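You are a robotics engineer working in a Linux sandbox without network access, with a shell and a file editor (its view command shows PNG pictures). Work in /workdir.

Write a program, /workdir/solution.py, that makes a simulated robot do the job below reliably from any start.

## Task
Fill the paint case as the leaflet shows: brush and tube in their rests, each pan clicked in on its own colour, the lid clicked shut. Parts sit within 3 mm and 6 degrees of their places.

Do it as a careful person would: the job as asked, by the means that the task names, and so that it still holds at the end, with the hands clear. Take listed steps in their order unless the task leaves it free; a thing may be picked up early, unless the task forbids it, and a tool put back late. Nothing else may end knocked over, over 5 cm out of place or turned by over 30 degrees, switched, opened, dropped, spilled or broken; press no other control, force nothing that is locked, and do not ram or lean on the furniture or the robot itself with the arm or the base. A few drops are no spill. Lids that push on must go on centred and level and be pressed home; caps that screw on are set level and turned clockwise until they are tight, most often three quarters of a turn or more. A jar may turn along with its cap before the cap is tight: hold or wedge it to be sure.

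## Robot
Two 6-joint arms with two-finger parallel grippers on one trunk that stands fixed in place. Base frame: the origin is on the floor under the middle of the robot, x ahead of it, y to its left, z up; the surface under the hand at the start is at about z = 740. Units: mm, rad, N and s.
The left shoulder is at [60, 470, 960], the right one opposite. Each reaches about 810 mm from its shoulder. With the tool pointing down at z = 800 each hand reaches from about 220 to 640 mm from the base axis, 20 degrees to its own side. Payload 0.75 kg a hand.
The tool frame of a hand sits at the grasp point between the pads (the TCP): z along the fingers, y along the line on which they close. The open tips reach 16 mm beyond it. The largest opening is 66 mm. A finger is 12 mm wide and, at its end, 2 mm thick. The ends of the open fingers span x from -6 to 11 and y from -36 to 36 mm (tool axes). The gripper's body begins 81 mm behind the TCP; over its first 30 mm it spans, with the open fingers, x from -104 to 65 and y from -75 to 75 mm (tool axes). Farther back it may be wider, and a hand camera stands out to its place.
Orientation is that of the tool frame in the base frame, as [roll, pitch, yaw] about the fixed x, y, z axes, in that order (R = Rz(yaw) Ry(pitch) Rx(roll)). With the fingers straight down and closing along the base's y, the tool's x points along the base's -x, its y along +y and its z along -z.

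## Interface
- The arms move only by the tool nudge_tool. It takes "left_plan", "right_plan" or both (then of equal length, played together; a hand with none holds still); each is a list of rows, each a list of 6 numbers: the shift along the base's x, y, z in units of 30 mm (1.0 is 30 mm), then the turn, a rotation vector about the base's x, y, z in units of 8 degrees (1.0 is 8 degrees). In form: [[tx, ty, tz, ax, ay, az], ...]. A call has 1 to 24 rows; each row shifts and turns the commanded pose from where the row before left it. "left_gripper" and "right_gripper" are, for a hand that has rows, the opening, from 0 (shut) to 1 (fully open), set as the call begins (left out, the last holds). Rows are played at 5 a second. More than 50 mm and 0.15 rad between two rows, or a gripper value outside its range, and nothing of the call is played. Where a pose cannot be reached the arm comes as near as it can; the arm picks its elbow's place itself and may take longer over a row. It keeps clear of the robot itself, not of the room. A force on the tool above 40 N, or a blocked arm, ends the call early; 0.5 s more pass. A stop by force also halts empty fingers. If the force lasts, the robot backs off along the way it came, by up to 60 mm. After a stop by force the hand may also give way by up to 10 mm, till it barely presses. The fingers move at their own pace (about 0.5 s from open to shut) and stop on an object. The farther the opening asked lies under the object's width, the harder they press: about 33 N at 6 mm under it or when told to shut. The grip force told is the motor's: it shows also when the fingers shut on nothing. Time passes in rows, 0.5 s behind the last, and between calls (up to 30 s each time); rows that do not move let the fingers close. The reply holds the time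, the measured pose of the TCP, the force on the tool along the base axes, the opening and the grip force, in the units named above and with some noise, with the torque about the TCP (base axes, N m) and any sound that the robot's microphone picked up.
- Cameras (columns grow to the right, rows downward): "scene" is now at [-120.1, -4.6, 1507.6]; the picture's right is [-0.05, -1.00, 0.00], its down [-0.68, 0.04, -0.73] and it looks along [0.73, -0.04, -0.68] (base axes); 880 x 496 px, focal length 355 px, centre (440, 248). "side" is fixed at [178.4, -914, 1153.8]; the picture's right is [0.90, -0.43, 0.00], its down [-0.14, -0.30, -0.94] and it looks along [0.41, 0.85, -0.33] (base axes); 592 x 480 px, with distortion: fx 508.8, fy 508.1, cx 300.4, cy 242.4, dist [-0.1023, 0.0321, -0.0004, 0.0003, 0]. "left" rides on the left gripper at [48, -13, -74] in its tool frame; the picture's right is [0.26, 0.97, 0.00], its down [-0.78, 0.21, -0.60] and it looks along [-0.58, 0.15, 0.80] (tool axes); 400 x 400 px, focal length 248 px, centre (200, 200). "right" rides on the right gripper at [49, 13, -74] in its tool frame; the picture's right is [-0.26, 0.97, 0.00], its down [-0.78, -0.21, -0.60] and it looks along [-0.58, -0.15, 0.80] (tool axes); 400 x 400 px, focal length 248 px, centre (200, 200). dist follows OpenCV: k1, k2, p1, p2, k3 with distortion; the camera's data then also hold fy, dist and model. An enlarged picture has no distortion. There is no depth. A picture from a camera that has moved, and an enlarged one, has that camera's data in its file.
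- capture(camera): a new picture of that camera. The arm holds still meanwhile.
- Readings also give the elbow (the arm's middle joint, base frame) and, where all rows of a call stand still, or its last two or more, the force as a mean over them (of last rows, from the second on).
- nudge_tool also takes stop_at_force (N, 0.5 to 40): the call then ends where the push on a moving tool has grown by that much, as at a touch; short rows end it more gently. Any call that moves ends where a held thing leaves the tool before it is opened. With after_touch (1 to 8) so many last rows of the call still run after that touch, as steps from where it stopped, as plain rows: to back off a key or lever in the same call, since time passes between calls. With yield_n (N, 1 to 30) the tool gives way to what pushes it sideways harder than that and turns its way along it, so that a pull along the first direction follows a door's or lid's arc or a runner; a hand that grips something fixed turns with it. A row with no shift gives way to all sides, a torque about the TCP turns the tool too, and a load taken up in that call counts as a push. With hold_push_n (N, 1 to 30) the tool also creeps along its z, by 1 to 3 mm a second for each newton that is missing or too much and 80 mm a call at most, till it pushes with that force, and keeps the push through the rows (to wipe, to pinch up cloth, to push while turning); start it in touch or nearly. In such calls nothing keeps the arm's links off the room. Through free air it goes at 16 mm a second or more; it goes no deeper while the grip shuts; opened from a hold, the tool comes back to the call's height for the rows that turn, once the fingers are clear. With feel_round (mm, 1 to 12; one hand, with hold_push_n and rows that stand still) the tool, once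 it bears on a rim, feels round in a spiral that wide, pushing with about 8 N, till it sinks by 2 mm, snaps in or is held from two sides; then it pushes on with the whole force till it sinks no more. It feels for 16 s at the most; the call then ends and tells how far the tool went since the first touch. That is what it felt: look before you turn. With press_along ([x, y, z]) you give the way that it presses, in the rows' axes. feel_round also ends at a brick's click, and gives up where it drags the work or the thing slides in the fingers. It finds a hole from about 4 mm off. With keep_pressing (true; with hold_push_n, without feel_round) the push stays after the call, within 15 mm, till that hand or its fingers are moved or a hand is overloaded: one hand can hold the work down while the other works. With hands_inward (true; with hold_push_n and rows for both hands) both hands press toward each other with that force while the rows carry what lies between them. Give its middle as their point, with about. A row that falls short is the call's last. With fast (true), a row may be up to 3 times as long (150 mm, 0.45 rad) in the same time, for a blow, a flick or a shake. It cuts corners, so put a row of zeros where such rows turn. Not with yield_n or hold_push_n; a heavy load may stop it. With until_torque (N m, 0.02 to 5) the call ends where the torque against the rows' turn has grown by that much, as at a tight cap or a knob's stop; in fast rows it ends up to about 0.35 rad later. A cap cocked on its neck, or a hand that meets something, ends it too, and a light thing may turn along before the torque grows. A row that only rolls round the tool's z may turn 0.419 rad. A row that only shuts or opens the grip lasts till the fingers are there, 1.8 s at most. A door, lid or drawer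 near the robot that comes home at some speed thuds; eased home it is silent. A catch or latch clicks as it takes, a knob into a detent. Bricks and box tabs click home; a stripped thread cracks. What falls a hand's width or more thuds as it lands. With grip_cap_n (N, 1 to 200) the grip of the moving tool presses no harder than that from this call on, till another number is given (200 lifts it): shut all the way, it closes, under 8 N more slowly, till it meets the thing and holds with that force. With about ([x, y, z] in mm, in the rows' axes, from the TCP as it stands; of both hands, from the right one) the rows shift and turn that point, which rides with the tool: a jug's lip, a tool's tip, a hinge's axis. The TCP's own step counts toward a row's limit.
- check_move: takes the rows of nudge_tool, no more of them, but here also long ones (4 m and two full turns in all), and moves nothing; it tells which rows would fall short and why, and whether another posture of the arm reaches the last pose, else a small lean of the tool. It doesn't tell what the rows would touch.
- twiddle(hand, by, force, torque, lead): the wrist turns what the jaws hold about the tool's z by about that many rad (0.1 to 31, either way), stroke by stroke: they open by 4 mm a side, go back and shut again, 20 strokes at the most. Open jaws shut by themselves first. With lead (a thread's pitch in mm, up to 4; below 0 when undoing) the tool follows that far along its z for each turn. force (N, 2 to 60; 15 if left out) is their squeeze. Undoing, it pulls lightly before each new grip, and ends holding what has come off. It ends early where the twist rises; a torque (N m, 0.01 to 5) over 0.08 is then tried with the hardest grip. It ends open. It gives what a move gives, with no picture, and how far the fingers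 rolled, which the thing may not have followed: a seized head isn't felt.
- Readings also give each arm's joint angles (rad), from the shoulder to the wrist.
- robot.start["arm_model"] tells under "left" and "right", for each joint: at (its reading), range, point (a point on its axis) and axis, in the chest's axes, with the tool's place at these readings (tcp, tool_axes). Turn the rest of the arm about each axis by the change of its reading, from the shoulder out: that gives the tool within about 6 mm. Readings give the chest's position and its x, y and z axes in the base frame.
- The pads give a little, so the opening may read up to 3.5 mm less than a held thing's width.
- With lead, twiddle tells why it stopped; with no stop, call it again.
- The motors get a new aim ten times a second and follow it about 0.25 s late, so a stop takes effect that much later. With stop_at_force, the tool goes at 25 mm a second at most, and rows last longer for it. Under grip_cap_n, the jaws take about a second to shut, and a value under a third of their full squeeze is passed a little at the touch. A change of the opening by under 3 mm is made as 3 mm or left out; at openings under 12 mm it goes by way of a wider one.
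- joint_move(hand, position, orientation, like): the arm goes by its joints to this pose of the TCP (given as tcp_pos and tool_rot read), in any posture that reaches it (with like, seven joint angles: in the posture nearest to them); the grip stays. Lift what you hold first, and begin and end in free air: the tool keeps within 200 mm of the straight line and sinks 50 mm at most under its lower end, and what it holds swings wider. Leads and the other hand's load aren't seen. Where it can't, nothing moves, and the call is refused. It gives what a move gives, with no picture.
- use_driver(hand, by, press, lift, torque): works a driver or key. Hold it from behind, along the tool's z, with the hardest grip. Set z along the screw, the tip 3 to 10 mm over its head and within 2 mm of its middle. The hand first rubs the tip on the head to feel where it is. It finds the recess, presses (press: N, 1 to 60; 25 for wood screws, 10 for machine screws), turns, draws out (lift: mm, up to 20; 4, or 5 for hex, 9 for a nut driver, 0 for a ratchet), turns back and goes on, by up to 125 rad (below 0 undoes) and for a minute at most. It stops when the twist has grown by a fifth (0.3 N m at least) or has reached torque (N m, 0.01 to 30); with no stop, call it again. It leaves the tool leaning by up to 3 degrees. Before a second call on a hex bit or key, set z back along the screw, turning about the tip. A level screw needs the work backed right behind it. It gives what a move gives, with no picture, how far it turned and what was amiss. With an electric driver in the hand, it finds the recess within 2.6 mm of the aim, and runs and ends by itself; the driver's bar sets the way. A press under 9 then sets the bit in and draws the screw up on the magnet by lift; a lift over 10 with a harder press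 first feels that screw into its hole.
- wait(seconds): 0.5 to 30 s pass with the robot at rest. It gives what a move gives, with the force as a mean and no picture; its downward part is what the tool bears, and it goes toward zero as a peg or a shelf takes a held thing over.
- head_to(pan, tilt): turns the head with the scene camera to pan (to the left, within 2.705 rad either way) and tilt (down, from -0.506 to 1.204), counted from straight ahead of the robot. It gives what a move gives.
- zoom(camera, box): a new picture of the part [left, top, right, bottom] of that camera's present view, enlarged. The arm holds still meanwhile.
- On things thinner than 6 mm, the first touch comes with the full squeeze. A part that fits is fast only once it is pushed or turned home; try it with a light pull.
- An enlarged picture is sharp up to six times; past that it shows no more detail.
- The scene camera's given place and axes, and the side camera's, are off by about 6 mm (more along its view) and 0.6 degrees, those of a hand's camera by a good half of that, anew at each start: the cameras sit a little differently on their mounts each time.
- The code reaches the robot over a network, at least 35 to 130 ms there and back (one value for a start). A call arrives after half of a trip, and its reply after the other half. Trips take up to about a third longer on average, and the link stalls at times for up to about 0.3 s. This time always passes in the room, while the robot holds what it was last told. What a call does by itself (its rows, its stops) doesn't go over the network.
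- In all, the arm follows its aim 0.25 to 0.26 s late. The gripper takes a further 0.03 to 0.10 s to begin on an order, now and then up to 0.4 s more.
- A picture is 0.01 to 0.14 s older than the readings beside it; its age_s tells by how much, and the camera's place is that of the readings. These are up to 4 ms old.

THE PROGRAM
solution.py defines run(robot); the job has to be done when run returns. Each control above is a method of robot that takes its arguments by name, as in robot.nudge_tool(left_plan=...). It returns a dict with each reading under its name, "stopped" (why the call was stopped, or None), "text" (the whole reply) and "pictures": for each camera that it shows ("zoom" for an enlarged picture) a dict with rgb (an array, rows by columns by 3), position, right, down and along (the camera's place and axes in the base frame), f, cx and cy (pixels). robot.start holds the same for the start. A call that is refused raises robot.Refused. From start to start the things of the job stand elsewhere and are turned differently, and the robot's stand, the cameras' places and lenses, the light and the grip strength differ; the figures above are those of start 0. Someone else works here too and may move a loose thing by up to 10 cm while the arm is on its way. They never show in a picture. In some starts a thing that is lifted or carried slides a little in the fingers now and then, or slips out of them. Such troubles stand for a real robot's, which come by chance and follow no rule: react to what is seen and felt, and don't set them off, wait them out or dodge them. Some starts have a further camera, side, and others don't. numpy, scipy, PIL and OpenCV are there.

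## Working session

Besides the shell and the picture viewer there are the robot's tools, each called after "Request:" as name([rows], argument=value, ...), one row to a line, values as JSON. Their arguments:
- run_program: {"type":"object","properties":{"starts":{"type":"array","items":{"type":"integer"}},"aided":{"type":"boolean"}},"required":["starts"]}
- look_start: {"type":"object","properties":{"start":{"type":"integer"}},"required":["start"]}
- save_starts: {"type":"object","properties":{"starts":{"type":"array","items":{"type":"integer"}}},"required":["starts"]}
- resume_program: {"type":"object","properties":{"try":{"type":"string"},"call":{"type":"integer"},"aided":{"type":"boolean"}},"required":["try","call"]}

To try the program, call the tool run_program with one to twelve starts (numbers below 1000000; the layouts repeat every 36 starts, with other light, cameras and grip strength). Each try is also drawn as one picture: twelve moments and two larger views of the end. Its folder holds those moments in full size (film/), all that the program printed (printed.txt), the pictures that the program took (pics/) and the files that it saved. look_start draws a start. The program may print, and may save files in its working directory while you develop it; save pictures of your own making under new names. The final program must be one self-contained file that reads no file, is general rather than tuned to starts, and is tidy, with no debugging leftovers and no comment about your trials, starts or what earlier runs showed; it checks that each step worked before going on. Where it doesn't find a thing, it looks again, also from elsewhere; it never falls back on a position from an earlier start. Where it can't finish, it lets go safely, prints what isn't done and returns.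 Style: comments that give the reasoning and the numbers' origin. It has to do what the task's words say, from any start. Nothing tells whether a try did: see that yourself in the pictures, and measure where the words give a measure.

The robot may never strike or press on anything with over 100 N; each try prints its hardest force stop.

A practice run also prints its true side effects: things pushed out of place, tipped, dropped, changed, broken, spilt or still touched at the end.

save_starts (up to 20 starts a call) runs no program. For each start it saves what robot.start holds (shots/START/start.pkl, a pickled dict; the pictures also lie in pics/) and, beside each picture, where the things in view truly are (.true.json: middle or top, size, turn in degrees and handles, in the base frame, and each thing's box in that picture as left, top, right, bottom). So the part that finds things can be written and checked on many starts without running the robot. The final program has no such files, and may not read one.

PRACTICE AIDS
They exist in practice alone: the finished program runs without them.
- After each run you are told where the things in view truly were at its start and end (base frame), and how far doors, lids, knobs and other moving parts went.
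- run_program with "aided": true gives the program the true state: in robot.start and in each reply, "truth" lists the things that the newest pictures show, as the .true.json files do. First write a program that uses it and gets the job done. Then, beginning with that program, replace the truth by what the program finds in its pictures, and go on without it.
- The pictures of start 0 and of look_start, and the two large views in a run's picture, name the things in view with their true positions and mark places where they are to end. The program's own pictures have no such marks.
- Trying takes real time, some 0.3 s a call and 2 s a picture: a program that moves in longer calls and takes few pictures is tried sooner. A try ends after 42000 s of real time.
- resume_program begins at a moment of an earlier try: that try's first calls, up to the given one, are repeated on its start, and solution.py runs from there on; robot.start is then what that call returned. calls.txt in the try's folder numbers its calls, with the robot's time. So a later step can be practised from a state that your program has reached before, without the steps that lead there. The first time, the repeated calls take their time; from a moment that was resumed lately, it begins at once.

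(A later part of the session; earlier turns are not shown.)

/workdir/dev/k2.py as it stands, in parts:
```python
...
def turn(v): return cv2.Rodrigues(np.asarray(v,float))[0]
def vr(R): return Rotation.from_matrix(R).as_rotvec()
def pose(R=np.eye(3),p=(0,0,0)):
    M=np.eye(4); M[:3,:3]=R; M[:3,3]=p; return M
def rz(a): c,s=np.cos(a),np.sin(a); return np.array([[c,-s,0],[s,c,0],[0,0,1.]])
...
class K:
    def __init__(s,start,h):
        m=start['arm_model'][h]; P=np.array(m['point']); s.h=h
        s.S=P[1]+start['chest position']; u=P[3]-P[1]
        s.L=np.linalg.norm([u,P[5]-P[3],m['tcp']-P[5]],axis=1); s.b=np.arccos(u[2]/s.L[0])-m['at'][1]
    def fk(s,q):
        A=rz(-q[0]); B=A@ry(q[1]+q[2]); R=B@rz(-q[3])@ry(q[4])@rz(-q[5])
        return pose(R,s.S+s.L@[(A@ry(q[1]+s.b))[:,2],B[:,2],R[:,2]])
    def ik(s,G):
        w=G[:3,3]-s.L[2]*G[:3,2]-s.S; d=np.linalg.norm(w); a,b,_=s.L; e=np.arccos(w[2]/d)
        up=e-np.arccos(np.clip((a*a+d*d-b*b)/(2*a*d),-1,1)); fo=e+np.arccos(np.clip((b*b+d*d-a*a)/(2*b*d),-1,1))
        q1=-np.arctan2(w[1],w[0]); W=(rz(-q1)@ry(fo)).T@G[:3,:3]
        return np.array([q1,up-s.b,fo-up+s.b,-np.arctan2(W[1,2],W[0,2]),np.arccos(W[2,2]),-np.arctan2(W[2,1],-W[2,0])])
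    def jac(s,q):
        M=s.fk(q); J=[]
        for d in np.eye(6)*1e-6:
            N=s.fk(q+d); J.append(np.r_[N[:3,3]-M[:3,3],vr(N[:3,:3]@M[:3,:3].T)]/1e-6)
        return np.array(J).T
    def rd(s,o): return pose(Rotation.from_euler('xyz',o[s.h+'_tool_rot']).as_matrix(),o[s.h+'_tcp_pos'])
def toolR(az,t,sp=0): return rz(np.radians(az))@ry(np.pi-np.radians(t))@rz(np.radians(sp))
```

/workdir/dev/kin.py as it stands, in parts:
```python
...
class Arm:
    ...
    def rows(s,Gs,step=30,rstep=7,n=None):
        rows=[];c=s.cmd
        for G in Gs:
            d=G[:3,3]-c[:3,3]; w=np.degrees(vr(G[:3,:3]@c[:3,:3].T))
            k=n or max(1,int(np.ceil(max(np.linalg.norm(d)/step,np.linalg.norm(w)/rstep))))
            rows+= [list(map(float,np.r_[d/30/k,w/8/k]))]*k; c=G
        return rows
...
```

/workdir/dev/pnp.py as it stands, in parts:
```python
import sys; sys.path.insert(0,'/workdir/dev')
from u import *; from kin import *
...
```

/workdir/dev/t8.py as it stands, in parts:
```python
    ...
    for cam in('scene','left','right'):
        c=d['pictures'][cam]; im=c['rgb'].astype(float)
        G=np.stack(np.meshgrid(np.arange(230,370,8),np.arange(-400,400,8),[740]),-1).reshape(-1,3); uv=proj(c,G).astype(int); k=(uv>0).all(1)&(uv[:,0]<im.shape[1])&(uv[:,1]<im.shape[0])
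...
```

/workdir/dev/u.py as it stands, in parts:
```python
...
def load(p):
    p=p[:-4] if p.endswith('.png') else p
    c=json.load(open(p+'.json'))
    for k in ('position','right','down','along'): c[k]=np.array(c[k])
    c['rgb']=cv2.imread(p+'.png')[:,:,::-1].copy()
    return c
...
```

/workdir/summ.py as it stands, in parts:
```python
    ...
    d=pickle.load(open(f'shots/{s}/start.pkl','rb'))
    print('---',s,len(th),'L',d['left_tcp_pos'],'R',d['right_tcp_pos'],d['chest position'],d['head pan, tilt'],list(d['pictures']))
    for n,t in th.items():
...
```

```bash
cd /workdir; cat > dev/t9.py <<'E'
from k2 import *
import pickle,sys
for s in (0,):
    log,st=pickle.load(open(f'/workdir/runs/009_start{s}/log.pkl','rb')); k=K(st,'left'); r=K(st,'right')
    for i,(tag,qc,o) in enumerate(log[:33]):
        q=k.ik(k.rd(o)); qj=np.array(o['left_joint angles'])[[0,1,3,4,5,6]]
        print(tag.ljust(5),'lagj',((qc-qj)*1000).round(1),'q-qj',((q-qj)*1000).round(1),o['left_tcp_pos'],k.fk(qj)[:3,3].round(1),o['left_tool_rot'],o['right_tcp_pos'],o['right_tool_rot'],o['right_joint angles'])
E
cd dev; python t9.py
```

```text
big   lagj [  8.    8.6  -2.1 -22.3 -10.1  19.6] q-qj [-0.2  0.8 -1.  -0.4  0.8  0. ] [330.6, 2.0, 833.2] [330.4   2.  833.4] [-3.128, 0.31, 2.099] [249.5, -450.5, 1024.9] [3.126, -0.002, -3.137] [0.087, -0.559, 0.0, 2.201, 0.016, 1.501, 0.082]
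still lagj [  8.    6.6  -4.1 -24.3  -5.1  22.6] q-qj [ 0.4 -0.3 -1.6 -2.1 -0.3  2.3] [330.6, 1.3, 832.7] [330.2   1.8 832. ] [-3.128, 0.314, 2.098] [249.4, -450.5, 1024.8] [3.126, -0.002, -3.137] [0.087, -0.559, 0.0, 2.201, 0.016, 1.501, 0.082]
still lagj [  8.    6.6  -5.1 -24.3  -5.1  22.6] q-qj [ 0.3 -1.1  0.6 -0.6 -0.8  1.1] [330.0, 2.0, 832.1] [330.    2.1 831.7] [-3.127, 0.312, 2.098] [249.3, -450.5, 1024.6] [3.126, -0.002, -3.137] [0.087, -0.56, 0.0, 2.201, 0.016, 1.501, 0.082]
step  lagj [  9.5  -1.4  -2.1 -26.3  -2.1  27.6] q-qj [ 1.8 -1.1  2.5 -0.9 -3.9  4.4] [327.4, 1.3, 831.1] [328.1   1.7 831.1] [-3.112, 0.311, 2.116] [249.2, -450.5, 1024.6] [3.126, -0.002, -3.137] [0.087, -0.56, 0.0, 2.203, 0.016, 1.501, 0.082]
step  lagj [  9.   -9.4  -2.1 -19.3  -1.1  30.6] q-qj [-0.1 -0.8  1.3  0.9 -1.2  0.2] [325.4, 2.7, 829.5] [325.5   2.7 829.4] [-3.105, 0.302, 2.124] [249.2, -450.5, 1024.5] [3.126, -0.002, -3.137] [0.087, -0.56, 0.0, 2.203, 0.016, 1.501, 0.082]
step  lagj [  7.5 -15.4  -2.1 -16.3  -1.1  23.6] q-qj [ 1.3 -0.2  2.2 -1.  -2.8  2.4] [321.5, 2.9, 828.3] [322.    3.  828.7] [-3.093, 0.295, 2.145] [249.1, -450.5, 1024.5] [3.126, -0.002, -3.137] [0.087, -0.56, 0.0, 2.203, 0.016, 1.501, 0.082]
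step  lagj [  9.  -18.4  -4.1 -19.3  -2.1  22.6] q-qj [ 1.1  0.1  0.6 -1.8 -2.   3.1] [318.8, 3.8, 828.9] [319.    4.1 829.1] [-3.077, 0.288, 2.168] [249.0, -450.5, 1024.4] [3.126, -0.002, -3.137] [0.086, -0.56, 0.0, 2.203, 0.016, 1.501, 0.082]
step  lagj [  8.5 -19.4  -3.1 -20.3  -1.1  25.6] q-qj [-0.7 -0.4  0.9  1.8 -2.2 -0.5] [316.4, 3.3, 831.6] [316.2   3.4 831.5] [-3.061, 0.288, 2.184] [249.0, -450.5, 1024.4] [3.126, -0.002, -3.137] [0.086, -0.56, 0.0, 2.203, 0.016, 1.501, 0.082]
step  lagj [  7.  -18.4  -3.1 -20.3   0.9  26.6] q-qj [ 0.5 -0.8  1.5 -1.  -1.2  2.3] [312.8, 2.5, 834.8] [313.    2.4 834.8] [-3.049, 0.288, 2.199] [249.0, -450.5, 1024.4] [3.126, -0.002, -3.137] [0.086, -0.56, 0.0, 2.203, 0.016, 1.501, 0.082]
step  lagj [  5.5  -8.4 -10.1 -27.3  -2.1  20.6] q-qj [ 0.3  0.8 -0.2 -0.3 -1.3  2.5] [313.4, 2.9, 834.9] [313.4   3.1 835.2] [-3.054, 0.289, 2.192] [248.9, -450.5, 1024.4] [3.126, -0.002, -3.137] [0.086, -0.56, 0.0, 2.203, 0.016, 1.501, 0.082]
step  lagj [  5.   -0.4 -13.1 -30.3  -5.1  24.6] q-qj [-0.1  1.1  0.3 -1.1  0.8  2.2] [315.2, 3.9, 835.0] [315.2   3.4 835.7] [-3.067, 0.29, 2.171] [248.9, -450.5, 1024.4] [3.126, -0.002, -3.137] [0.086, -0.56, 0.0, 2.204, 0.016, 1.501, 0.082]
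step  lagj [  3.5   7.6 -18.1 -24.3  -5.1  23.6] q-qj [-0.4  0.4  2.3  1.2 -2.9  1. ] [317.5, 4.5, 835.0] [317.6   4.2 835.8] [-3.084, 0.297, 2.149] [248.9, -450.5, 1024.3] [3.126, -0.002, -3.137] [0.086, -0.56, 0.0, 2.204, 0.016, 1.501, 0.082]
step  lagj [  4.   10.6 -20.1 -26.3  -4.1  25.6] q-qj [-0.1 -0.1 -0.4 -1.1  0.3  3.1] [320.5, 4.5, 834.4] [320.3   4.5 834.2] [-3.098, 0.3, 2.131] [248.8, -450.5, 1024.3] [3.126, -0.002, -3.137] [0.086, -0.562, 0.0, 2.204, 0.016, 1.501, 0.082]
step  lagj [  4.5  11.6 -23.1 -27.3  -0.1  23.6] q-qj [ 1.1 -0.3 -0.3  0.2 -1.   1.1] [322.7, 4.2, 831.8] [323.1   4.8 831.5] [-3.11, 0.304, 2.114] [248.8, -450.5, 1024.3] [3.126, -0.002, -3.137] [0.086, -0.562, 0.0, 2.204, 0.016, 1.501, 0.082]
step  lagj [  3.    8.6 -17.1 -20.3  -3.1  15.6] q-qj [ 1.  -1.6  2.6  0.3 -0.3 -0.1] [325.6, 4.3, 829.1] [326.4   4.1 829. ] [-3.128, 0.302, 2.096] [248.8, -450.5, 1024.3] [3.126, -0.002, -3.137] [0.086, -0.562, 0.0, 2.204, 0.016, 1.501, 0.082]
step  lagj [  4.5  11.6 -17.1 -29.3  -1.1  28.6] q-qj [ 0.2 -0.1  2.3  0.1 -1.5  0.7] [328.8, 3.7, 827.6] [329.2   3.3 828.2] [-3.138, 0.307, 2.074] [248.8, -450.5, 1024.3] [3.126, -0.002, -3.139] [0.086, -0.562, 0.0, 2.204, 0.016, 1.501, 0.082]
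step  lagj [  5.    8.6 -14.1 -30.3  -6.1  27.6] q-qj [ 0.2  0.5 -0.4  0.2 -0.6  1.5] [331.8, 3.6, 824.6] [331.8   3.8 824.7] [3.133, 0.303, 2.059] [248.9, -450.5, 1024.5] [3.126, -0.002, -3.139] [0.086, -0.562, 0.0, 2.204, 0.016, 1.501, 0.082]
step  lagj [  3.5   9.6 -15.1 -28.3  -9.1  27.6] q-qj [ 0.7  0.1  0.1 -1.3 -1.5  4.4] [333.6, 4.1, 822.2] [333.6   4.4 822.2] [3.117, 0.3, 2.039] [248.9, -450.5, 1024.5] [3.126, -0.002, -3.139] [0.086, -0.562, 0.0, 2.204, 0.016, 1.501, 0.082]
step  lagj [  5.    0.6  -8.1 -27.3  -4.1  30.6] q-qj [-0.2 -0.1  0.8  1.  -0.4  1. ] [332.7, 3.0, 822.2] [332.9   2.8 822.4] [3.13, 0.302, 2.054] [248.9, -450.5, 1024.5] [3.126, -0.002, -3.139] [0.086, -0.562, 0.0, 2.204, 0.016, 1.501, 0.082]
step  lagj [  6.5  -7.4  -3.1 -25.3  -3.1  31.6] q-qj [-0.8 -0.6  1.8  1.3 -2.4  0.9] [331.7, 2.7, 822.2] [331.5   2.5 822.3] [3.142, 0.302, 2.072] [248.9, -450.5, 1024.5] [3.126, -0.002, -3.139] [0.086, -0.562, 0.0, 2.204, 0.016, 1.499, 0.082]
step  lagj [  8.  -14.4  -0.1 -20.3  -3.1  29.6] q-qj [-0.4 -0.3  0.4  1.8 -2.3 -0. ] [330.3, 2.7, 822.2] [330.1   3.  822. ] [-3.131, 0.299, 2.089] [248.9, -450.5, 1024.5] [3.126, -0.002, -3.139] [0.086, -0.562, 0.0, 2.204, 0.016, 1.499, 0.082]
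step  lagj [  9.5 -20.4  -4.1 -26.3  -0.1  30.6] q-qj [ 0.5  0.1 -0.6 -3.3 -0.9  2.3] [327.0, 4.0, 820.5] [326.6   4.2 820.3] [-3.116, 0.291, 2.11] [248.9, -450.5, 1024.5] [3.126, -0.002, -3.139] [0.086, -0.562, 0.0, 2.204, 0.016, 1.499, 0.082]
step  lagj [  8.  -21.4  -0.1 -17.3  -1.1  21.6] q-qj [ 0.7 -1.2  1.  -0.1 -1.8  1. ] [324.6, 3.0, 824.0] [324.8   3.3 823.6] [-3.105, 0.293, 2.13] [248.8, -450.5, 1024.6] [3.126, -0.002, -3.139] [0.086, -0.562, 0.0, 2.204, 0.016, 1.499, 0.082]
step  lagj [  9.5 -18.4  -6.1 -23.3  -1.1  31.6] q-qj [ 0.4 -0.  -0.9  0.3  0.3 -0.3] [321.2, 4.2, 826.2] [321.3   4.6 825.9] [-3.089, 0.288, 2.143] [248.8, -450.5, 1024.6] [3.126, -0.002, -3.139] [0.086, -0.562, 0.0, 2.204, 0.016, 1.499, 0.082]
step  lagj [  7.  -21.4  -1.1 -23.3  -4.1  24.6] q-qj [-0.5 -0.5  2.1  0.7 -3.2  2.6] [317.9, 3.2, 828.1] [317.8   3.1 828.3] [-3.072, 0.286, 2.17] [248.8, -450.5, 1024.6] [3.126, -0.002, -3.139] [0.086, -0.562, 0.0, 2.204, 0.016, 1.499, 0.082]
fine  lagj [  7.2 -22.6  -2.3 -21.5  -3.6  26.1] q-qj [-0.4 -1.2  0.7  0.7 -3.   2.7] [317.8, 3.3, 828.3] [317.4   3.6 827.7] [-3.072, 0.286, 2.17] [248.8, -450.5, 1024.6] [3.126, -0.002, -3.139] [0.086, -0.562, 0.0, 2.204, 0.016, 1.499, 0.082]
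fine  lagj [  7.5 -21.8  -1.6 -22.7  -3.2  27.6] q-qj [-0.4 -0.   0.4  0.1 -2.   2. ] [317.5, 3.1, 828.8] [317.2   3.2 828.8] [-3.07, 0.286, 2.171] [248.8, -450.5, 1024.6] [3.126, 0.0, -3.14] [0.086, -0.562, 0.0, 2.204, 0.016, 1.499, 0.082]
fine  lagj [  7.7 -18.   -7.8 -20.9  -2.7  29.1] q-qj [-0.5 -0.  -0.5  0.3 -1.1  1.9] [316.7, 4.5, 829.5] [316.3   4.7 829.3] [-3.07, 0.284, 2.171] [248.8, -450.5, 1024.6] [3.126, 0.0, -3.14] [0.086, -0.564, 0.0, 2.204, 0.016, 1.499, 0.082]
fine  lagj [  7.9 -17.2  -7.1 -19.1  -2.3  21.6] q-qj [-0.9  1.2  0.4  2.7 -1.8 -0.6] [316.6, 4.5, 829.7] [316.5   4.5 830.3] [-3.066, 0.284, 2.18] [248.8, -450.5, 1024.6] [3.126, 0.0, -3.14] [0.086, -0.564, 0.0, 2.204, 0.016, 1.499, 0.082]
fine  lagj [  8.1 -18.4  -6.3 -17.3  -1.8  23.1] q-qj [-0.9  0.8  0.3  2.6 -1.3 -0.6] [316.6, 4.5, 829.9] [316.5   4.5 830.3] [-3.066, 0.284, 2.18] [248.8, -450.5, 1024.6] [3.126, 0.0, -3.14] [0.086, -0.564, 0.0, 2.204, 0.016, 1.499, 0.082]
fine  lagj [  8.4 -19.6  -5.6 -17.5  -1.4  24.6] q-qj [ 0.7  0.7  0.4 -2.4 -1.6  5.1] [316.2, 4.3, 829.9] [316.2   4.4 830.3] [-3.067, 0.284, 2.182] [248.8, -450.5, 1024.6] [3.126, 0.0, -3.14] [0.086, -0.564, 0.0, 2.204, 0.016, 1.499, 0.082]
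still lagj [  8.4 -16.6  -6.6 -17.5  -1.4  24.6] q-qj [ 0.4  0.8  1.   1.5 -0.2  0. ] [315.7, 4.5, 830.9] [316.2   4.3 831.6] [-3.065, 0.284, 2.18] [248.7, -450.5, 1024.7] [3.126, 0.0, -3.14] [0.086, -0.564, 0.0, 2.204, 0.017, 1.499, 0.082]
big   lagj [  8.7   9.1 -22.7 -25.4  -0.   23.7] q-qj [ 0.6 -0.9  1.9 -0.6 -4.   1.3] [554.8, 243.5, 827.9] [554.7 243.8 827.7] [-3.126, 0.304, 2.709] [248.7, -450.5, 1024.7] [3.126, 0.0, -3.14] [0.086, -0.564, 0.0, 2.204, 0.017, 1.499, 0.082]
```

```bash
cd /workdir; cat > solution.py <<'E'
import sys; sys.path.insert(0,'/workdir/dev')
from k2 import *
import pickle
def run(robot):
    log=[]; rng=np.random.default_rng(0)
    def rep(tag,o): print(tag,o['time_s'],o['left_tcp_pos'],o['left_tool_rot'],o['left_joint angles'],o['left_ft_force'],o['head pan, tilt'])
    def go(k,q,n=None,still=0,tag='',**kw):
        q0=k.ik(k.cmd); n=n or int(np.ceil(abs(q-q0).max()/.05)); rows=[]
        for t in np.arange(1,n+1)/n:
            G=k.fk(q0+t*(q-q0)); rows.append(np.r_[(G[:3,3]-k.cmd[:3,3])/30,np.degrees(vr(G[:3,:3]@k.cmd[:3,:3].T))/8].tolist()); k.cmd=G
        rows+=[[0.]*6]*still
        for i in range(0,len(rows),24): o=robot.nudge_tool(**{k.h+'_plan':rows[i:i+24]},**kw)
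        if o['stopped']: print(o['stopped'])
        rep(tag,o); return o
    L,R=K(robot.start,'left'),K(robot.start,'right')
    for k in L,R: k.cmd=k.rd(robot.start); k.cmd[:3,:3]=toolR(0,0)
    robot.head_to(pan=0,tilt=.85)
    go(R,R.ik(pose(toolR(0,0),[250,-450,1020]))); log.clear()
    q=L.ik(pose(toolR(-60,18),[330,0,830])); go(L,q,tag='big')
    for i in range(3): o=robot.capture(camera='left'); c=o['pictures']['left']; print(c['position'],c['along'].round(4).tolist(),c['age_s'],o['taken'])
    print(o['text'])
    for i in range(8): rep('wait',robot.wait(seconds=.5))
    for i in range(8): go(L,q,1,tag='zero')
    for i in range(4): go(L,q,1,tag='zero',stop_at_force=20)
    for i in range(4): rep('wait',robot.wait(seconds=3))
    for i in range(8):
        for z in (860,830): go(L,L.ik(pose(toolR(-60,18),[330,0,z])),4,tag=str(z))
E
```

```text
(no output)
```

Request:
run_program(starts=[0], aided=true)

```text
start 0: the program ran to its end; ended at 64 s after 46 calls; force stops 0; side effects: none; picture: runs/010_start0/film.png
truly, at the start (base frame, mm): paint case middle [540.0, -77.0, 747.0], turned -50.0 degrees; short brush middle [699.0, 314.0, 754.0], turned -89.0 degrees; paint tube middle [649.0, 213.0, 751.0], turned -12.0 degrees; teal paint pan middle [498.0, 340.0, 751.0], turned 91.0 degrees; red paint pan middle [500.0, 265.0, 751.0], turned 91.0 degrees; black paint pan middle [501.0, 190.0, 751.0], turned 91.0 degrees; yellow paint pan middle [563.0, 341.0, 751.0], turned 91.0 degrees; purple paint pan middle [557.0, 246.0, 751.0], turned -151.0 degrees; white paint pan middle [576.0, 180.0, 751.0], turned -102.0 degrees; green paint pan middle [628.0, 342.0, 751.0], turned 91.0 degrees; pink paint pan middle [630.0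, 267.0, 751.0], turned 91.0 degrees; blue paint pan middle [481.0, -283.0, 751.0], turned 89.0 degrees; brown paint pan middle [547.0, -313.0, 751.0], turned -108.0 degrees; orange paint pan middle [601.0, -293.0, 751.0], turned 56.0 degrees; grey paint pan middle [672.0, -303.0, 751.0], turned 175.0 degrees; case lid middle [578.0, -422.0, 762.0], turned -1.0 degrees
truly, at the end (base frame, mm): paint case middle [540.0, -77.0, 747.0], turned -50.0 degrees; short brush middle [699.0, 314.0, 754.0], turned -89.0 degrees; paint tube middle [649.0, 213.0, 751.0], turned -12.0 degrees; teal paint pan middle [498.0, 340.0, 751.0], turned 91.0 degrees; red paint pan middle [500.0, 265.0, 751.0], turned 91.0 degrees; black paint pan middle [501.0, 190.0, 751.0], turned 91.0 degrees; yellow paint pan middle [563.0, 341.0, 751.0], turned 91.0 degrees; purple paint pan middle [557.0, 246.0, 751.0], turned -151.0 degrees; white paint pan middle [576.0, 180.0, 751.0], turned -102.0 degrees; green paint pan middle [628.0, 342.0, 751.0], turned 91.0 degrees; pink paint pan middle [630.0, 267.0, 751.0], turned 91.0 degrees; blue paint pan middle [481.0, -283.0, 751.0], turned 89.0 degrees; brown paint pan middle [547.0, -313.0, 751.0], turned -108.0 degrees; orange paint pan middle [601.0, -293.0, 751.0], turned 56.0 degrees; grey paint pan middle [672.0, -303.0, 751.0], turned 175.0 degrees; case lid middle [578.0, -422.0, 762.0], turned -1.0 degrees
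611, 0.0, 1.484, 0.002, 0.75, 0.002] [-0.7, 0.7, 0.3] [0.0, 0.85]
wait 35.2 [328.5, 2.8, 829.7] [-3.14, 0.297, 2.096] [1.049, 0.613, 0.0, 1.484, 0.002, 0.75, 0.002] [0.4, 0.2, 0.6] [0.0, 0.85]
wait 38.7 [328.4, 2.9, 829.4] [-3.14, 0.297, 2.096] [1.049, 0.613, 0.0, 1.484, 0.002, 0.75, 0.002] [-0.2, 0.4, 0.8] [0.0, 0.85]
wait 42.3 [328.6, 2.9, 829.2] [-3.14, 0.295, 2.096] [1.049, 0.613, 0.0, 1.484, 0.002, 0.75, 0.002] [-1.2, 1.0, 0.8] [0.0, 0.85]
860 43.6 [326.3, 7.2, 843.5] [-3.14, 0.267, 2.096] [1.047, 0.59, 0.0, 1.468, 0.002, 0.819, 0.002] [0.6, -0.4, -3.6] [0.0, 0.85]
830 45.0 [329.9, 0.9, 835.0] [-3.14, 0.304, 2.096] [1.049, 0.606, 0.0, 1.477, 0.002, 0.756, 0.002] [0.7, -1.3, 1.8] [0.0, 0.85]
860 46.4 [326.7, 6.7, 842.7] [-3.14, 0.265, 2.096] [1.049, 0.592, 0.0, 1.464, 0.002, 0.82, 0.002] [0.7, -0.3, -2.8] [0.0, 0.85]
830 47.7 [330.0, 0.7, 834.4] [-3.14, 0.304, 2.096] [1.049, 0.609, 0.0, 1.475, 0.002, 0.754, 0.002] [-0.1, -0.6, 2.7] [0.0, 0.85]
860 49.1 [326.6, 6.8, 842.4] [-3.14, 0.265, 2.096] [1.049, 0.593, 0.0, 1.466, 0.002, 0.819, 0.002] [1.0, 0.8, -3.2] [0.0, 0.85]
830 50.5 [329.7, 0.8, 834.3] [-3.14, 0.304, 2.096] [1.049, 0.607, 0.0, 1.477, 0.002, 0.754, 0.002] [0.4, -1.2, 2.7] [0.0, 0.85]
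860 51.8 [326.8, 6.4, 842.9] [-3.14, 0.269, 2.096] [1.049, 0.592, 0.0, 1.464, 0.002, 0.819, 0.002] [-0.1, -1.4, -2.4] [0.0, 0.85]
830 53.2 [330.1, 0.3, 834.9] [-3.14, 0.305, 2.096] [1.049, 0.607, 0.0, 1.475, 0.002, 0.756, 0.002] [0.2, -1.4, 3.2] [0.0, 0.85]
860 54.5 [326.2, 6.9, 842.4] [-3.14, 0.265, 2.096] [1.049, 0.592, 0.0, 1.466, 0.002, 0.819, 0.002] [0.0, 0.6, -2.7] [0.0, 0.85]
830 55.9 [329.8, 0.6, 833.8] [-3.14, 0.304, 2.096] [1.049, 0.609, 0.0, 1.475, 0.002, 0.754, 0.002] [-0.1, -0.5, 2.4] [0.0, 0.85]
860 57.3 [326.3, 6.7, 842.3] [-3.14, 0.265, 2.096] [1.049, 0.592, 0.0, 1.466, 0.002, 0.819, 0.002] [0.6, -1.1, -2.8] [0.0, 0.85]
830 58.6 [329.1, 1.4, 834.1] [-3.14, 0.304, 2.096] [1.049, 0.606, 0.0, 1.48, 0.002, 0.75, 0.002] [0.2, -0.9, 1.6] [0.0, 0.85]
860 60.0 [326.0, 7.7, 842.3] [-3.14, 0.265, 2.096] [1.049, 0.59, 0.0, 1.471, 0.002, 0.817, 0.002] [0.4, 0.0, -3.5] [0.0, 0.85]
830 61.4 [329.6, 0.8, 833.7] [-3.14, 0.304, 2.096] [1.049, 0.609, 0.0, 1.478, 0.002, 0.752, 0.002] [0.7, -0.4, 2.0] [0.0, 0.85]
860 62.7 [325.8, 7.8, 842.9] [-3.14, 0.265, 2.096] [1.049, 0.588, 0.0, 1.471, 0.002, 0.817, 0.002] [-0.2, 0.5, -2.5] [0.0, 0.85]
830 64.1 [329.7, 0.7, 835.1] [-3.14, 0.304, 2.096] [1.049, 0.606, 0.0, 1.477, 0.002, 0.756, 0.002] [0.5, -1.0, 1.4] [0.0, 0.85]
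```

```bash
cd /workdir; head -32 runs/010_start0/printed.txt
```

```text
 6.1 [321.4, 144.0, 1024.7] [3.133, -0.016, 3.138] [0.892, 0.215, 0.0, 1.41, 0.007, 1.536, 0.888] [-0.1, 2.5, -1.2] [0.0, 0.85]
big 10.3 [329.8, 1.2, 834.7] [-3.138, 0.303, 2.101] [1.047, 0.606, 0.0, 1.478, 0.003, 0.754, 0.003] [0.6, -1.5, 2.0] [0.0, 0.85]
[283.4  53.5 890.5] [0.5286, -0.6067, -0.5937] 0.027 
[283.4  53.6 890.2] [0.5282, -0.6072, -0.5936] 0.031 
[283.4  53.6 890. ] [0.528, -0.6074, -0.5936] 0.024 
taken
wait 11.5 [329.7, 1.4, 833.8] [-3.138, 0.304, 2.098] [1.047, 0.607, 0.0, 1.48, 0.003, 0.752, 0.002] [-0.7, 0.0, 1.4] [0.0, 0.85]
wait 12.6 [329.6, 1.5, 833.5] [-3.138, 0.304, 2.098] [1.047, 0.607, 0.0, 1.48, 0.003, 0.75, 0.002] [0.4, -0.3, 1.7] [0.0, 0.85]
wait 13.6 [329.5, 1.6, 833.2] [-3.138, 0.302, 2.098] [1.047, 0.607, 0.0, 1.48, 0.003, 0.75, 0.002] [-0.1, 0.3, 1.8] [0.0, 0.85]
wait 14.7 [329.5, 1.8, 833.0] [-3.138, 0.302, 2.098] [1.049, 0.607, 0.0, 1.48, 0.003, 0.75, 0.002] [-0.1, 0.1, 0.8] [0.0, 0.85]
wait 15.7 [329.4, 1.9, 832.7] [-3.138, 0.302, 2.098] [1.049, 0.609, 0.0, 1.482, 0.003, 0.75, 0.002] [0.3, 0.3, 1.8] [0.0, 0.85]
wait 16.8 [329.2, 2.0, 832.5] [-3.138, 0.302, 2.098] [1.049, 0.609, 0.0, 1.482, 0.003, 0.75, 0.002] [-1.1, 0.1, 1.4] [0.0, 0.85]
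wait 17.8 [329.2, 2.1, 832.3] [-3.138, 0.3, 2.098] [1.049, 0.609, 0.0, 1.482, 0.003, 0.75, 0.002] [-0.3, 0.2, 0.9] [0.0, 0.85]
wait 18.9 [329.1, 2.2, 832.1] [-3.138, 0.3, 2.098] [1.049, 0.609, 0.0, 1.482, 0.003, 0.75, 0.002] [0.8, 0.4, 1.7] [0.0, 0.85]
zero 19.6 [329.0, 2.2, 831.9] [-3.138, 0.3, 2.098] [1.049, 0.609, 0.0, 1.482, 0.003, 0.75, 0.002] [-0.3, 0.8, 1.6] [0.0, 0.85]
zero 20.4 [329.0, 2.3, 831.8] [-3.138, 0.3, 2.098] [1.049, 0.609, 0.0, 1.482, 0.003, 0.75, 0.002] [0.2, 0.8, 0.8] [0.0, 0.85]
zero 21.2 [328.9, 2.3, 831.7] [-3.138, 0.3, 2.098] [1.049, 0.609, 0.0, 1.482, 0.003, 0.75, 0.002] [-0.2, 0.7, 2.1] [0.0, 0.85]
zero 21.9 [328.9, 2.4, 831.5] [-3.138, 0.3, 2.098] [1.049, 0.609, 0.0, 1.482, 0.002, 0.75, 0.002] [-0.4, 1.0, 0.1] [0.0, 0.85]
zero 22.7 [328.9, 2.4, 831.4] [-3.138, 0.298, 2.098] [1.049, 0.611, 0.0, 1.484, 0.002, 0.75, 0.002] [-0.1, 0.3, 1.0] [0.0, 0.85]
zero 23.5 [329.1, 2.4, 831.3] [-3.138, 0.298, 2.098] [1.049, 0.611, 0.0, 1.484, 0.002, 0.75, 0.002] [-0.3, 0.2, 0.3] [0.0, 0.85]
zero 24.2 [329.0, 2.4, 831.2] [-3.138, 0.298, 2.098] [1.049, 0.611, 0.0, 1.484, 0.002, 0.75, 0.002] [0.1, 0.3, 0.8] [0.0, 0.85]
zero 25.0 [329.0, 2.4, 831.1] [-3.138, 0.298, 2.098] [1.049, 0.611, 0.0, 1.484, 0.002, 0.75, 0.002] [0.1, 1.3, 1.9] [0.0, 0.85]
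zero 25.8 [329.0, 2.5, 831.0] [-3.138, 0.298, 2.098] [1.049, 0.611, 0.0, 1.484, 0.002, 0.75, 0.002] [-1.1, 1.0, 1.3] [0.0, 0.85]
zero 26.5 [329.0, 2.5, 830.9] [-3.138, 0.298, 2.098] [1.049, 0.611, 0.0, 1.484, 0.002, 0.75, 0.002] [-0.3, 0.0, 1.1] [0.0, 0.85]
zero 27.3 [328.9, 2.5, 830.8] [-3.138, 0.298, 2.098] [1.049, 0.611, 0.0, 1.484, 0.002, 0.75, 0.002] [-0.1, 1.0, 0.6] [0.0, 0.85]
zero 28.1 [328.8, 2.4, 830.5] [-3.138, 0.298, 2.098] [1.049, 0.611, 0.0, 1.484, 0.002, 0.75, 0.002] [-0.5, 0.6, 1.5] [0.0, 0.85]
wait 31.6 [328.8, 2.5, 830.1] [-3.138, 0.297, 2.098] [1.049, 0.611, 0.0, 1.484, 0.002, 0.75, 0.002] [-0.7, 0.7, 0.3] [0.0, 0.85]
wait 35.2 [328.5, 2.8, 829.7] [-3.14, 0.297, 2.096] [1.049, 0.613, 0.0, 1.484, 0.002, 0.75, 0.002] [0.4, 0.2, 0.6] [0.0, 0.85]
wait 38.7 [328.4, 2.9, 829.4] [-3.14, 0.297, 2.096] [1.049, 0.613, 0.0, 1.484, 0.002, 0.75, 0.002] [-0.2, 0.4, 0.8] [0.0, 0.85]
wait 42.3 [328.6, 2.9, 829.2] [-3.14, 0.295, 2.096] [1.049, 0.613, 0.0, 1.484, 0.002, 0.75, 0.002] [-1.2, 1.0, 0.8] [0.0, 0.85]
860 43.6 [326.3, 7.2, 843.5] [-3.14, 0.267, 2.096] [1.047, 0.59, 0.0, 1.468, 0.002, 0.819, 0.002] [0.6, -0.4, -3.6] [0.0, 0.85]
830 45.0 [329.9, 0.9, 835.0] [-3.14, 0.304, 2.096] [1.049, 0.606, 0.0, 1.477, 0.002, 0.756, 0.002] [0.7, -1.3, 1.8] [0.0, 0.85]
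```

```bash
cd /workdir
cat > dev/a1.py <<'E'
from k2 import *
TIP=np.array([3.6,0,16.75])
class Arm(K):
    PLAY=np.array([1.5,14,7.5,2,2,1])*1e-3
    def __init__(s,robot,h):
        super().__init__(robot.start,h); s.r=robot; s.take(robot.start); s.cmd=s.fk(s.q); s.cmd[:3,:3]=toolR(0,0)
        s.mid=np.zeros(6); s.play=s.PLAY.copy()
    def take(s,o): s.o=o; s.q=s.ik(s.rd(o))
    @property
    def T(s): return s.fk(s.q)
    def send(s,qs,**kw):
        rows=[]
        for q in qs:
            G=s.fk(q); rows.append(np.r_[(G[:3,3]-s.cmd[:3,3])/30,np.degrees(vr(G[:3,:3]@s.cmd[:3,:3].T))/8].tolist()); s.cmd=G
        for i in range(0,len(rows),24):
            s.take(s.r.nudge_tool(**{s.h+'_plan':rows[i:i+24]},**kw))
            if s.o['stopped']: print('STOP',s.o['stopped'])
    def follow(s,path,hold=2,**kw):
        cmds=[]; prev=s.q; head=np.zeros(6)
        for q in path:
            head=np.where(abs(q-prev)>1e-5,np.sign(q-prev),head); prev=q; cmds.append(q+s.mid+head*s.play)
        q0=s.q
        s.send(cmds+[cmds[-1]]*hold+[prev+s.mid],**kw)
        e=prev-s.q; s.e=e; s.head=head
        big=abs(prev-q0)[:3].max()>.12; w=0 if big else .4
        e=e*abs(head); s.mid+=(1-w)*e; s.play=np.clip(s.play+w*e*head,.5*s.PLAY,1.6*s.PLAY+.001)
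    def move(s,G,**kw):
        A=s.T; d=G[:3,3]-A[:3,3]; w=vr(G[:3,:3]@A[:3,:3].T); n=int(max(np.linalg.norm(d)/18,np.linalg.norm(w)/.07))+2
        s.follow([s.ik(pose(turn(w*t)@A[:3,:3],A[:3,3]+t*d)) for t in (1-np.cos(np.arange(1,n+1)/n*np.pi))/2],**kw)
    def trim(s,G,**kw):
        J=s.jac(s.q)[:3,:3]; dq=np.linalg.solve(J,G[:3,3]-s.T[:3,3]); dq[abs(dq)*np.linalg.norm(J,axis=0)<.25]=0
        s.follow([s.q+np.r_[dq,0,0,0]],**kw)
    def err(s,G):
        return rz(s.q[0])@(s.T[:3,3]-G[:3,3])
E
cat > solution.py <<'E'
import sys; sys.path.insert(0,'/workdir/dev')
from a1 import *
import pickle
def run(robot):
    rng=np.random.default_rng(0); robot.head_to(pan=0,tilt=.85)
    L,R=Arm(robot,'left'),Arm(robot,'right')
    for A,y in((R,-450),(L,450)):
        G=pose(toolR(0,0),[250,y,1020]); q=A.ik(G)*[-1 if y<0 else 1,1,1,1,1,-1 if y<0 else 1]
        o=robot.joint_move(hand=A.h,position=[250,y,1020],orientation=[np.pi,0,np.pi],like=np.insert(q,2,0).tolist()); A.take(o); A.cmd=G; print(A.err(G),(A.ik(G)-A.q)*1000,o['time_s'])
    log=[]
    def rep(tag,G): log.append((tag,L.err(G),np.degrees(vr(L.T[:3,:3]@G[:3,:3].T)))); print(tag.ljust(6),L.err(G),'e',(L.e*1000).round(1),L.head.astype(int),'mid',(L.mid*1000).round(1),'play',(L.play*1000).round(1))
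    for i in range(8):
        az,r=(rng.uniform(-66,-55),rng.uniform(470,590)) if i%2 else (rng.uniform(-35,0),rng.uniform(400,620))
        G=pose(toolR(az,rng.uniform(14,22)),[60+r*np.cos(np.radians(az)),470+r*np.sin(np.radians(az)),845]); L.move(G); rep('big',G)
        G[2,3]-=15; L.move(G); rep('d15',G)
        G[:3,3]+=np.r_[rng.normal(0,2,2),-18]; L.move(G); rep('d18',G)
        for j in range(3): L.trim(G); rep('trim%d'%j,G)
        G[2,3]-=5; L.move(G); rep('d5',G)
        G[2,3]=845; L.move(G); rep('up',G)
    for tag in dict.fromkeys(l[0] for l in log): print(tag,np.sqrt(np.mean([l[1]**2 for l in log[8:] if l[0]==tag],0)),np.sqrt(np.mean([l[2]**2 for l in log[8:] if l[0]==tag],0)))
    o=robot.check_move(left_plan=[[0,0,.1,0,0,0]]); print({k:v for k,v in o.items() if k not in('truth',)})
    o=robot.check_move(left_plan=[[0,0,.1,0,0,0],[-5,0,-1,0,0,0],[20,0,0,0,0,0]]); print({k:v for k,v in o.items() if k not in('truth',)})
E
```

```text
(no output)
```

Request:
run_program(starts=[7], aided=true)

```text
start 7: the program ran to its end; ended at 141 s after 74 calls; force stops 0; side effects: none; picture: runs/011_start7/film.png
truly, at the start (base frame, mm): paint case middle [475.0, 60.0, 747.0], turned -173.0 degrees; short brush middle [638.0, 401.0, 754.0], turned -87.0 degrees; paint tube middle [454.0, 254.0, 751.0], turned 46.0 degrees; teal paint pan middle [437.0, 421.0, 751.0], turned 93.0 degrees; red paint pan middle [471.0, 376.0, 751.0], turned -75.0 degrees; black paint pan middle [570.0, 272.0, 751.0], turned 25.0 degrees; yellow paint pan middle [502.0, 424.0, 751.0], turned 93.0 degrees; purple paint pan middle [523.0, 359.0, 751.0], turned -155.0 degrees; white paint pan middle [516.0, 298.0, 751.0], turned -165.0 degrees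; green paint pan middle [567.0, 427.0, 751.0], turned 93.0 degrees; pink paint pan middle [600.0, 341.0, 751.0], turned 93.0 degrees; blue paint pan middle [447.0, -156.0, 751.0], turned 84.0 degrees; brown paint pan middle [513.0, -162.0, 751.0], turned 84.0 degrees; orange paint pan middle [567.0, -199.0, 751.0], turned -171.0 degrees; grey paint pan middle [644.0, -175.0, 751.0], turned 84.0 degrees; case lid middle [532.0, -302.0, 762.0], turned -6.0 degrees
truly, at the end (base frame, mm): paint case middle [475.0, 60.0, 747.0], turned -173.0 degrees; short brush middle [638.0, 401.0, 754.0], turned -87.0 degrees; paint tube middle [454.0, 254.0, 751.0], turned 46.0 degrees; teal paint pan middle [437.0, 421.0, 751.0], turned 93.0 degrees; red paint pan middle [471.0, 376.0, 751.0], turned -75.0 degrees; black paint pan middle [570.0, 272.0, 751.0], turned 25.0 degrees; yellow paint pan middle [502.0, 424.0, 751.0], turned 93.0 degrees; purple paint pan middle [523.0, 359.0, 751.0], turned -155.0 degrees; white paint pan middle [516.0, 298.0, 751.0], turned -165.0 degrees; green paint pan middle [567.0, 427.0, 751.0], turned 93.0 degrees; pink paint pan middle [600.0, 341.0, 751.0], turned 93.0 degrees; blue paint pan middle [447.0, -156.0, 751.0], turned 84.0 degrees; brown paint pan middle [513.0, -162.0, 751.0], turned 84.0 degrees; orange paint pan middle [567.0, -199.0, 751.0], turned -171.0 degrees; grey paint pan middle [644.0, -175.0, 751.0], turned 84.0 degrees; case lid middle [532.0, -302.0, 762.0], turned -6.0 degrees
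 1.7  0.9  7.   4.2 -6. ] [ 0 -1  1  0  0  0] mid [ -0.2 -18.5  -4.3  -4.2  -5.9   6.2] play [ 1.4 13.9  5.7  1.   2.1  0.5]
d5     [-0.08  1.64  0.2 ] e [ 2.6  0.9 -1.1  3.2  0.9 -3.7] [ 1  1  1 -1 -1 -1] mid [  1.4 -17.9  -4.9  -2.3  -5.4   3.9] play [ 2.5 14.2  5.2  1.   1.8  2. ]
up     [-0.65  0.31 -0.5 ] e [ 1.1  2.1 -6.2 -1.9  6.9  3.8] [ 1 -1 -1  1  1 -1] mid [  2.1 -16.7  -8.6  -3.4  -1.2   6.2] play [ 2.9 13.4  7.7  1.   4.2  0.5]
big    [-0.57  0.15  0.  ] e [-0.3  0.2  0.6  2.7 -4.4 -2.2] [ 1  1 -1  1  1 -1] mid [  1.7 -16.5  -8.   -0.7  -5.6   4. ] play [ 2.9 13.4  7.7  1.   4.2  0.5]
d15    [-0.26 -0.12 -2.5 ] e [-0.9 -5.3  0.6  3.2  1.1 -3.3] [-1  1  1  1 -1 -1] mid [  1.2 -19.7  -7.6   1.2  -5.    2. ] play [ 3.3 11.3  8.   2.3  3.8  1.8]
d18    [ 0.86 -0.11  0.4 ] e [-0.4 -0.3  1.1  1.   2.6 -3.8] [-1  1  1  1 -1 -1] mid [  1.  -19.8  -6.9   1.8  -3.4  -0.3] play [ 3.4 11.2  8.4  2.7  2.7  2.6]
trim0  [0.73 0.08 0.3 ] e [ 0.1 -0.3  1.   1.3  2.2 -2.9] [ 0 -1  1  0  0  0] mid [  1.  -20.   -6.3   1.8  -3.4  -0.3] play [ 3.4 11.3  8.8  2.7  2.7  2.6]
trim1  [-0.4  -0.13 -0.4 ] e [-0.9 -0.3 -0.7  2.5 -0.5 -3. ] [ 0 -1  1  0  0  0] mid [  1.  -20.2  -6.8   1.8  -3.4  -0.3] play [ 3.4 11.4  8.5  2.7  2.7  2.6]
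trim2  [ 0.89 -0.91  0.5 ] e [ 0.  -0.6  2.9 -7.6 -0.4  6.5] [ 0  0 -1  0  0  0] mid [  1.  -20.2  -5.    1.8  -3.4  -0.3] play [ 3.4 11.4  7.4  2.7  2.7  2.6]
d5     [-0.5  -0.75  0.7 ] e [-1.4  3.2 -3.6 -0.2  1.9  1.9] [-1  1  1 -1 -1 -1] mid [  0.1 -18.3  -7.2   1.7  -2.3   0.8] play [ 3.4 12.7  5.9  2.8  2.   1.9]
up     [ 0.21  0.8  -1.2 ] e [ 1.3 -4.1  3.6  1.  -3.  -1.2] [-1 -1 -1 -1  1  1] mid [  0.9 -20.7  -5.    2.3  -4.1   0.1] play [ 2.9 14.4  4.5  2.4  1.   1.4]
big [0.92 0.99 2.  ] [0.24 0.25 0.3 ]
d15 [1.16 0.91 1.32] [0.14 0.18 0.31]
d18 [0.61 0.27 0.47] [0.19 0.14 0.18]
trim0 [0.67 0.6  1.21] [0.24 0.12 0.31]
trim1 [1.06 0.88 0.57] [0.23 0.26 0.24]
trim2 [0.72 0.79 0.65] [0.22 0.28 0.2 ]
d5 [1.5  0.88 1.52] [0.28 0.24 0.31]
up [1.22 0.61 2.65] [0.3  0.22 0.2 ]
{'stopped': None, 'text': 'every row is in reach', 'every row is in reach': '', 'pictures': {}}
{'stopped': None, 'text': "left hand would fall short: row 2, 3 (row 2: the arm would meet the robot's body; short by 62.0 mm and 0.0 rad; no clear posture reaches the last pose from here)", 'left hand would fall short': "row 2, 3 (row 2: the arm would meet the robot's body; short by 62.0 mm and 0.0 rad; no clear posture reaches the last pose from here)", 'pictures': {}}
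```

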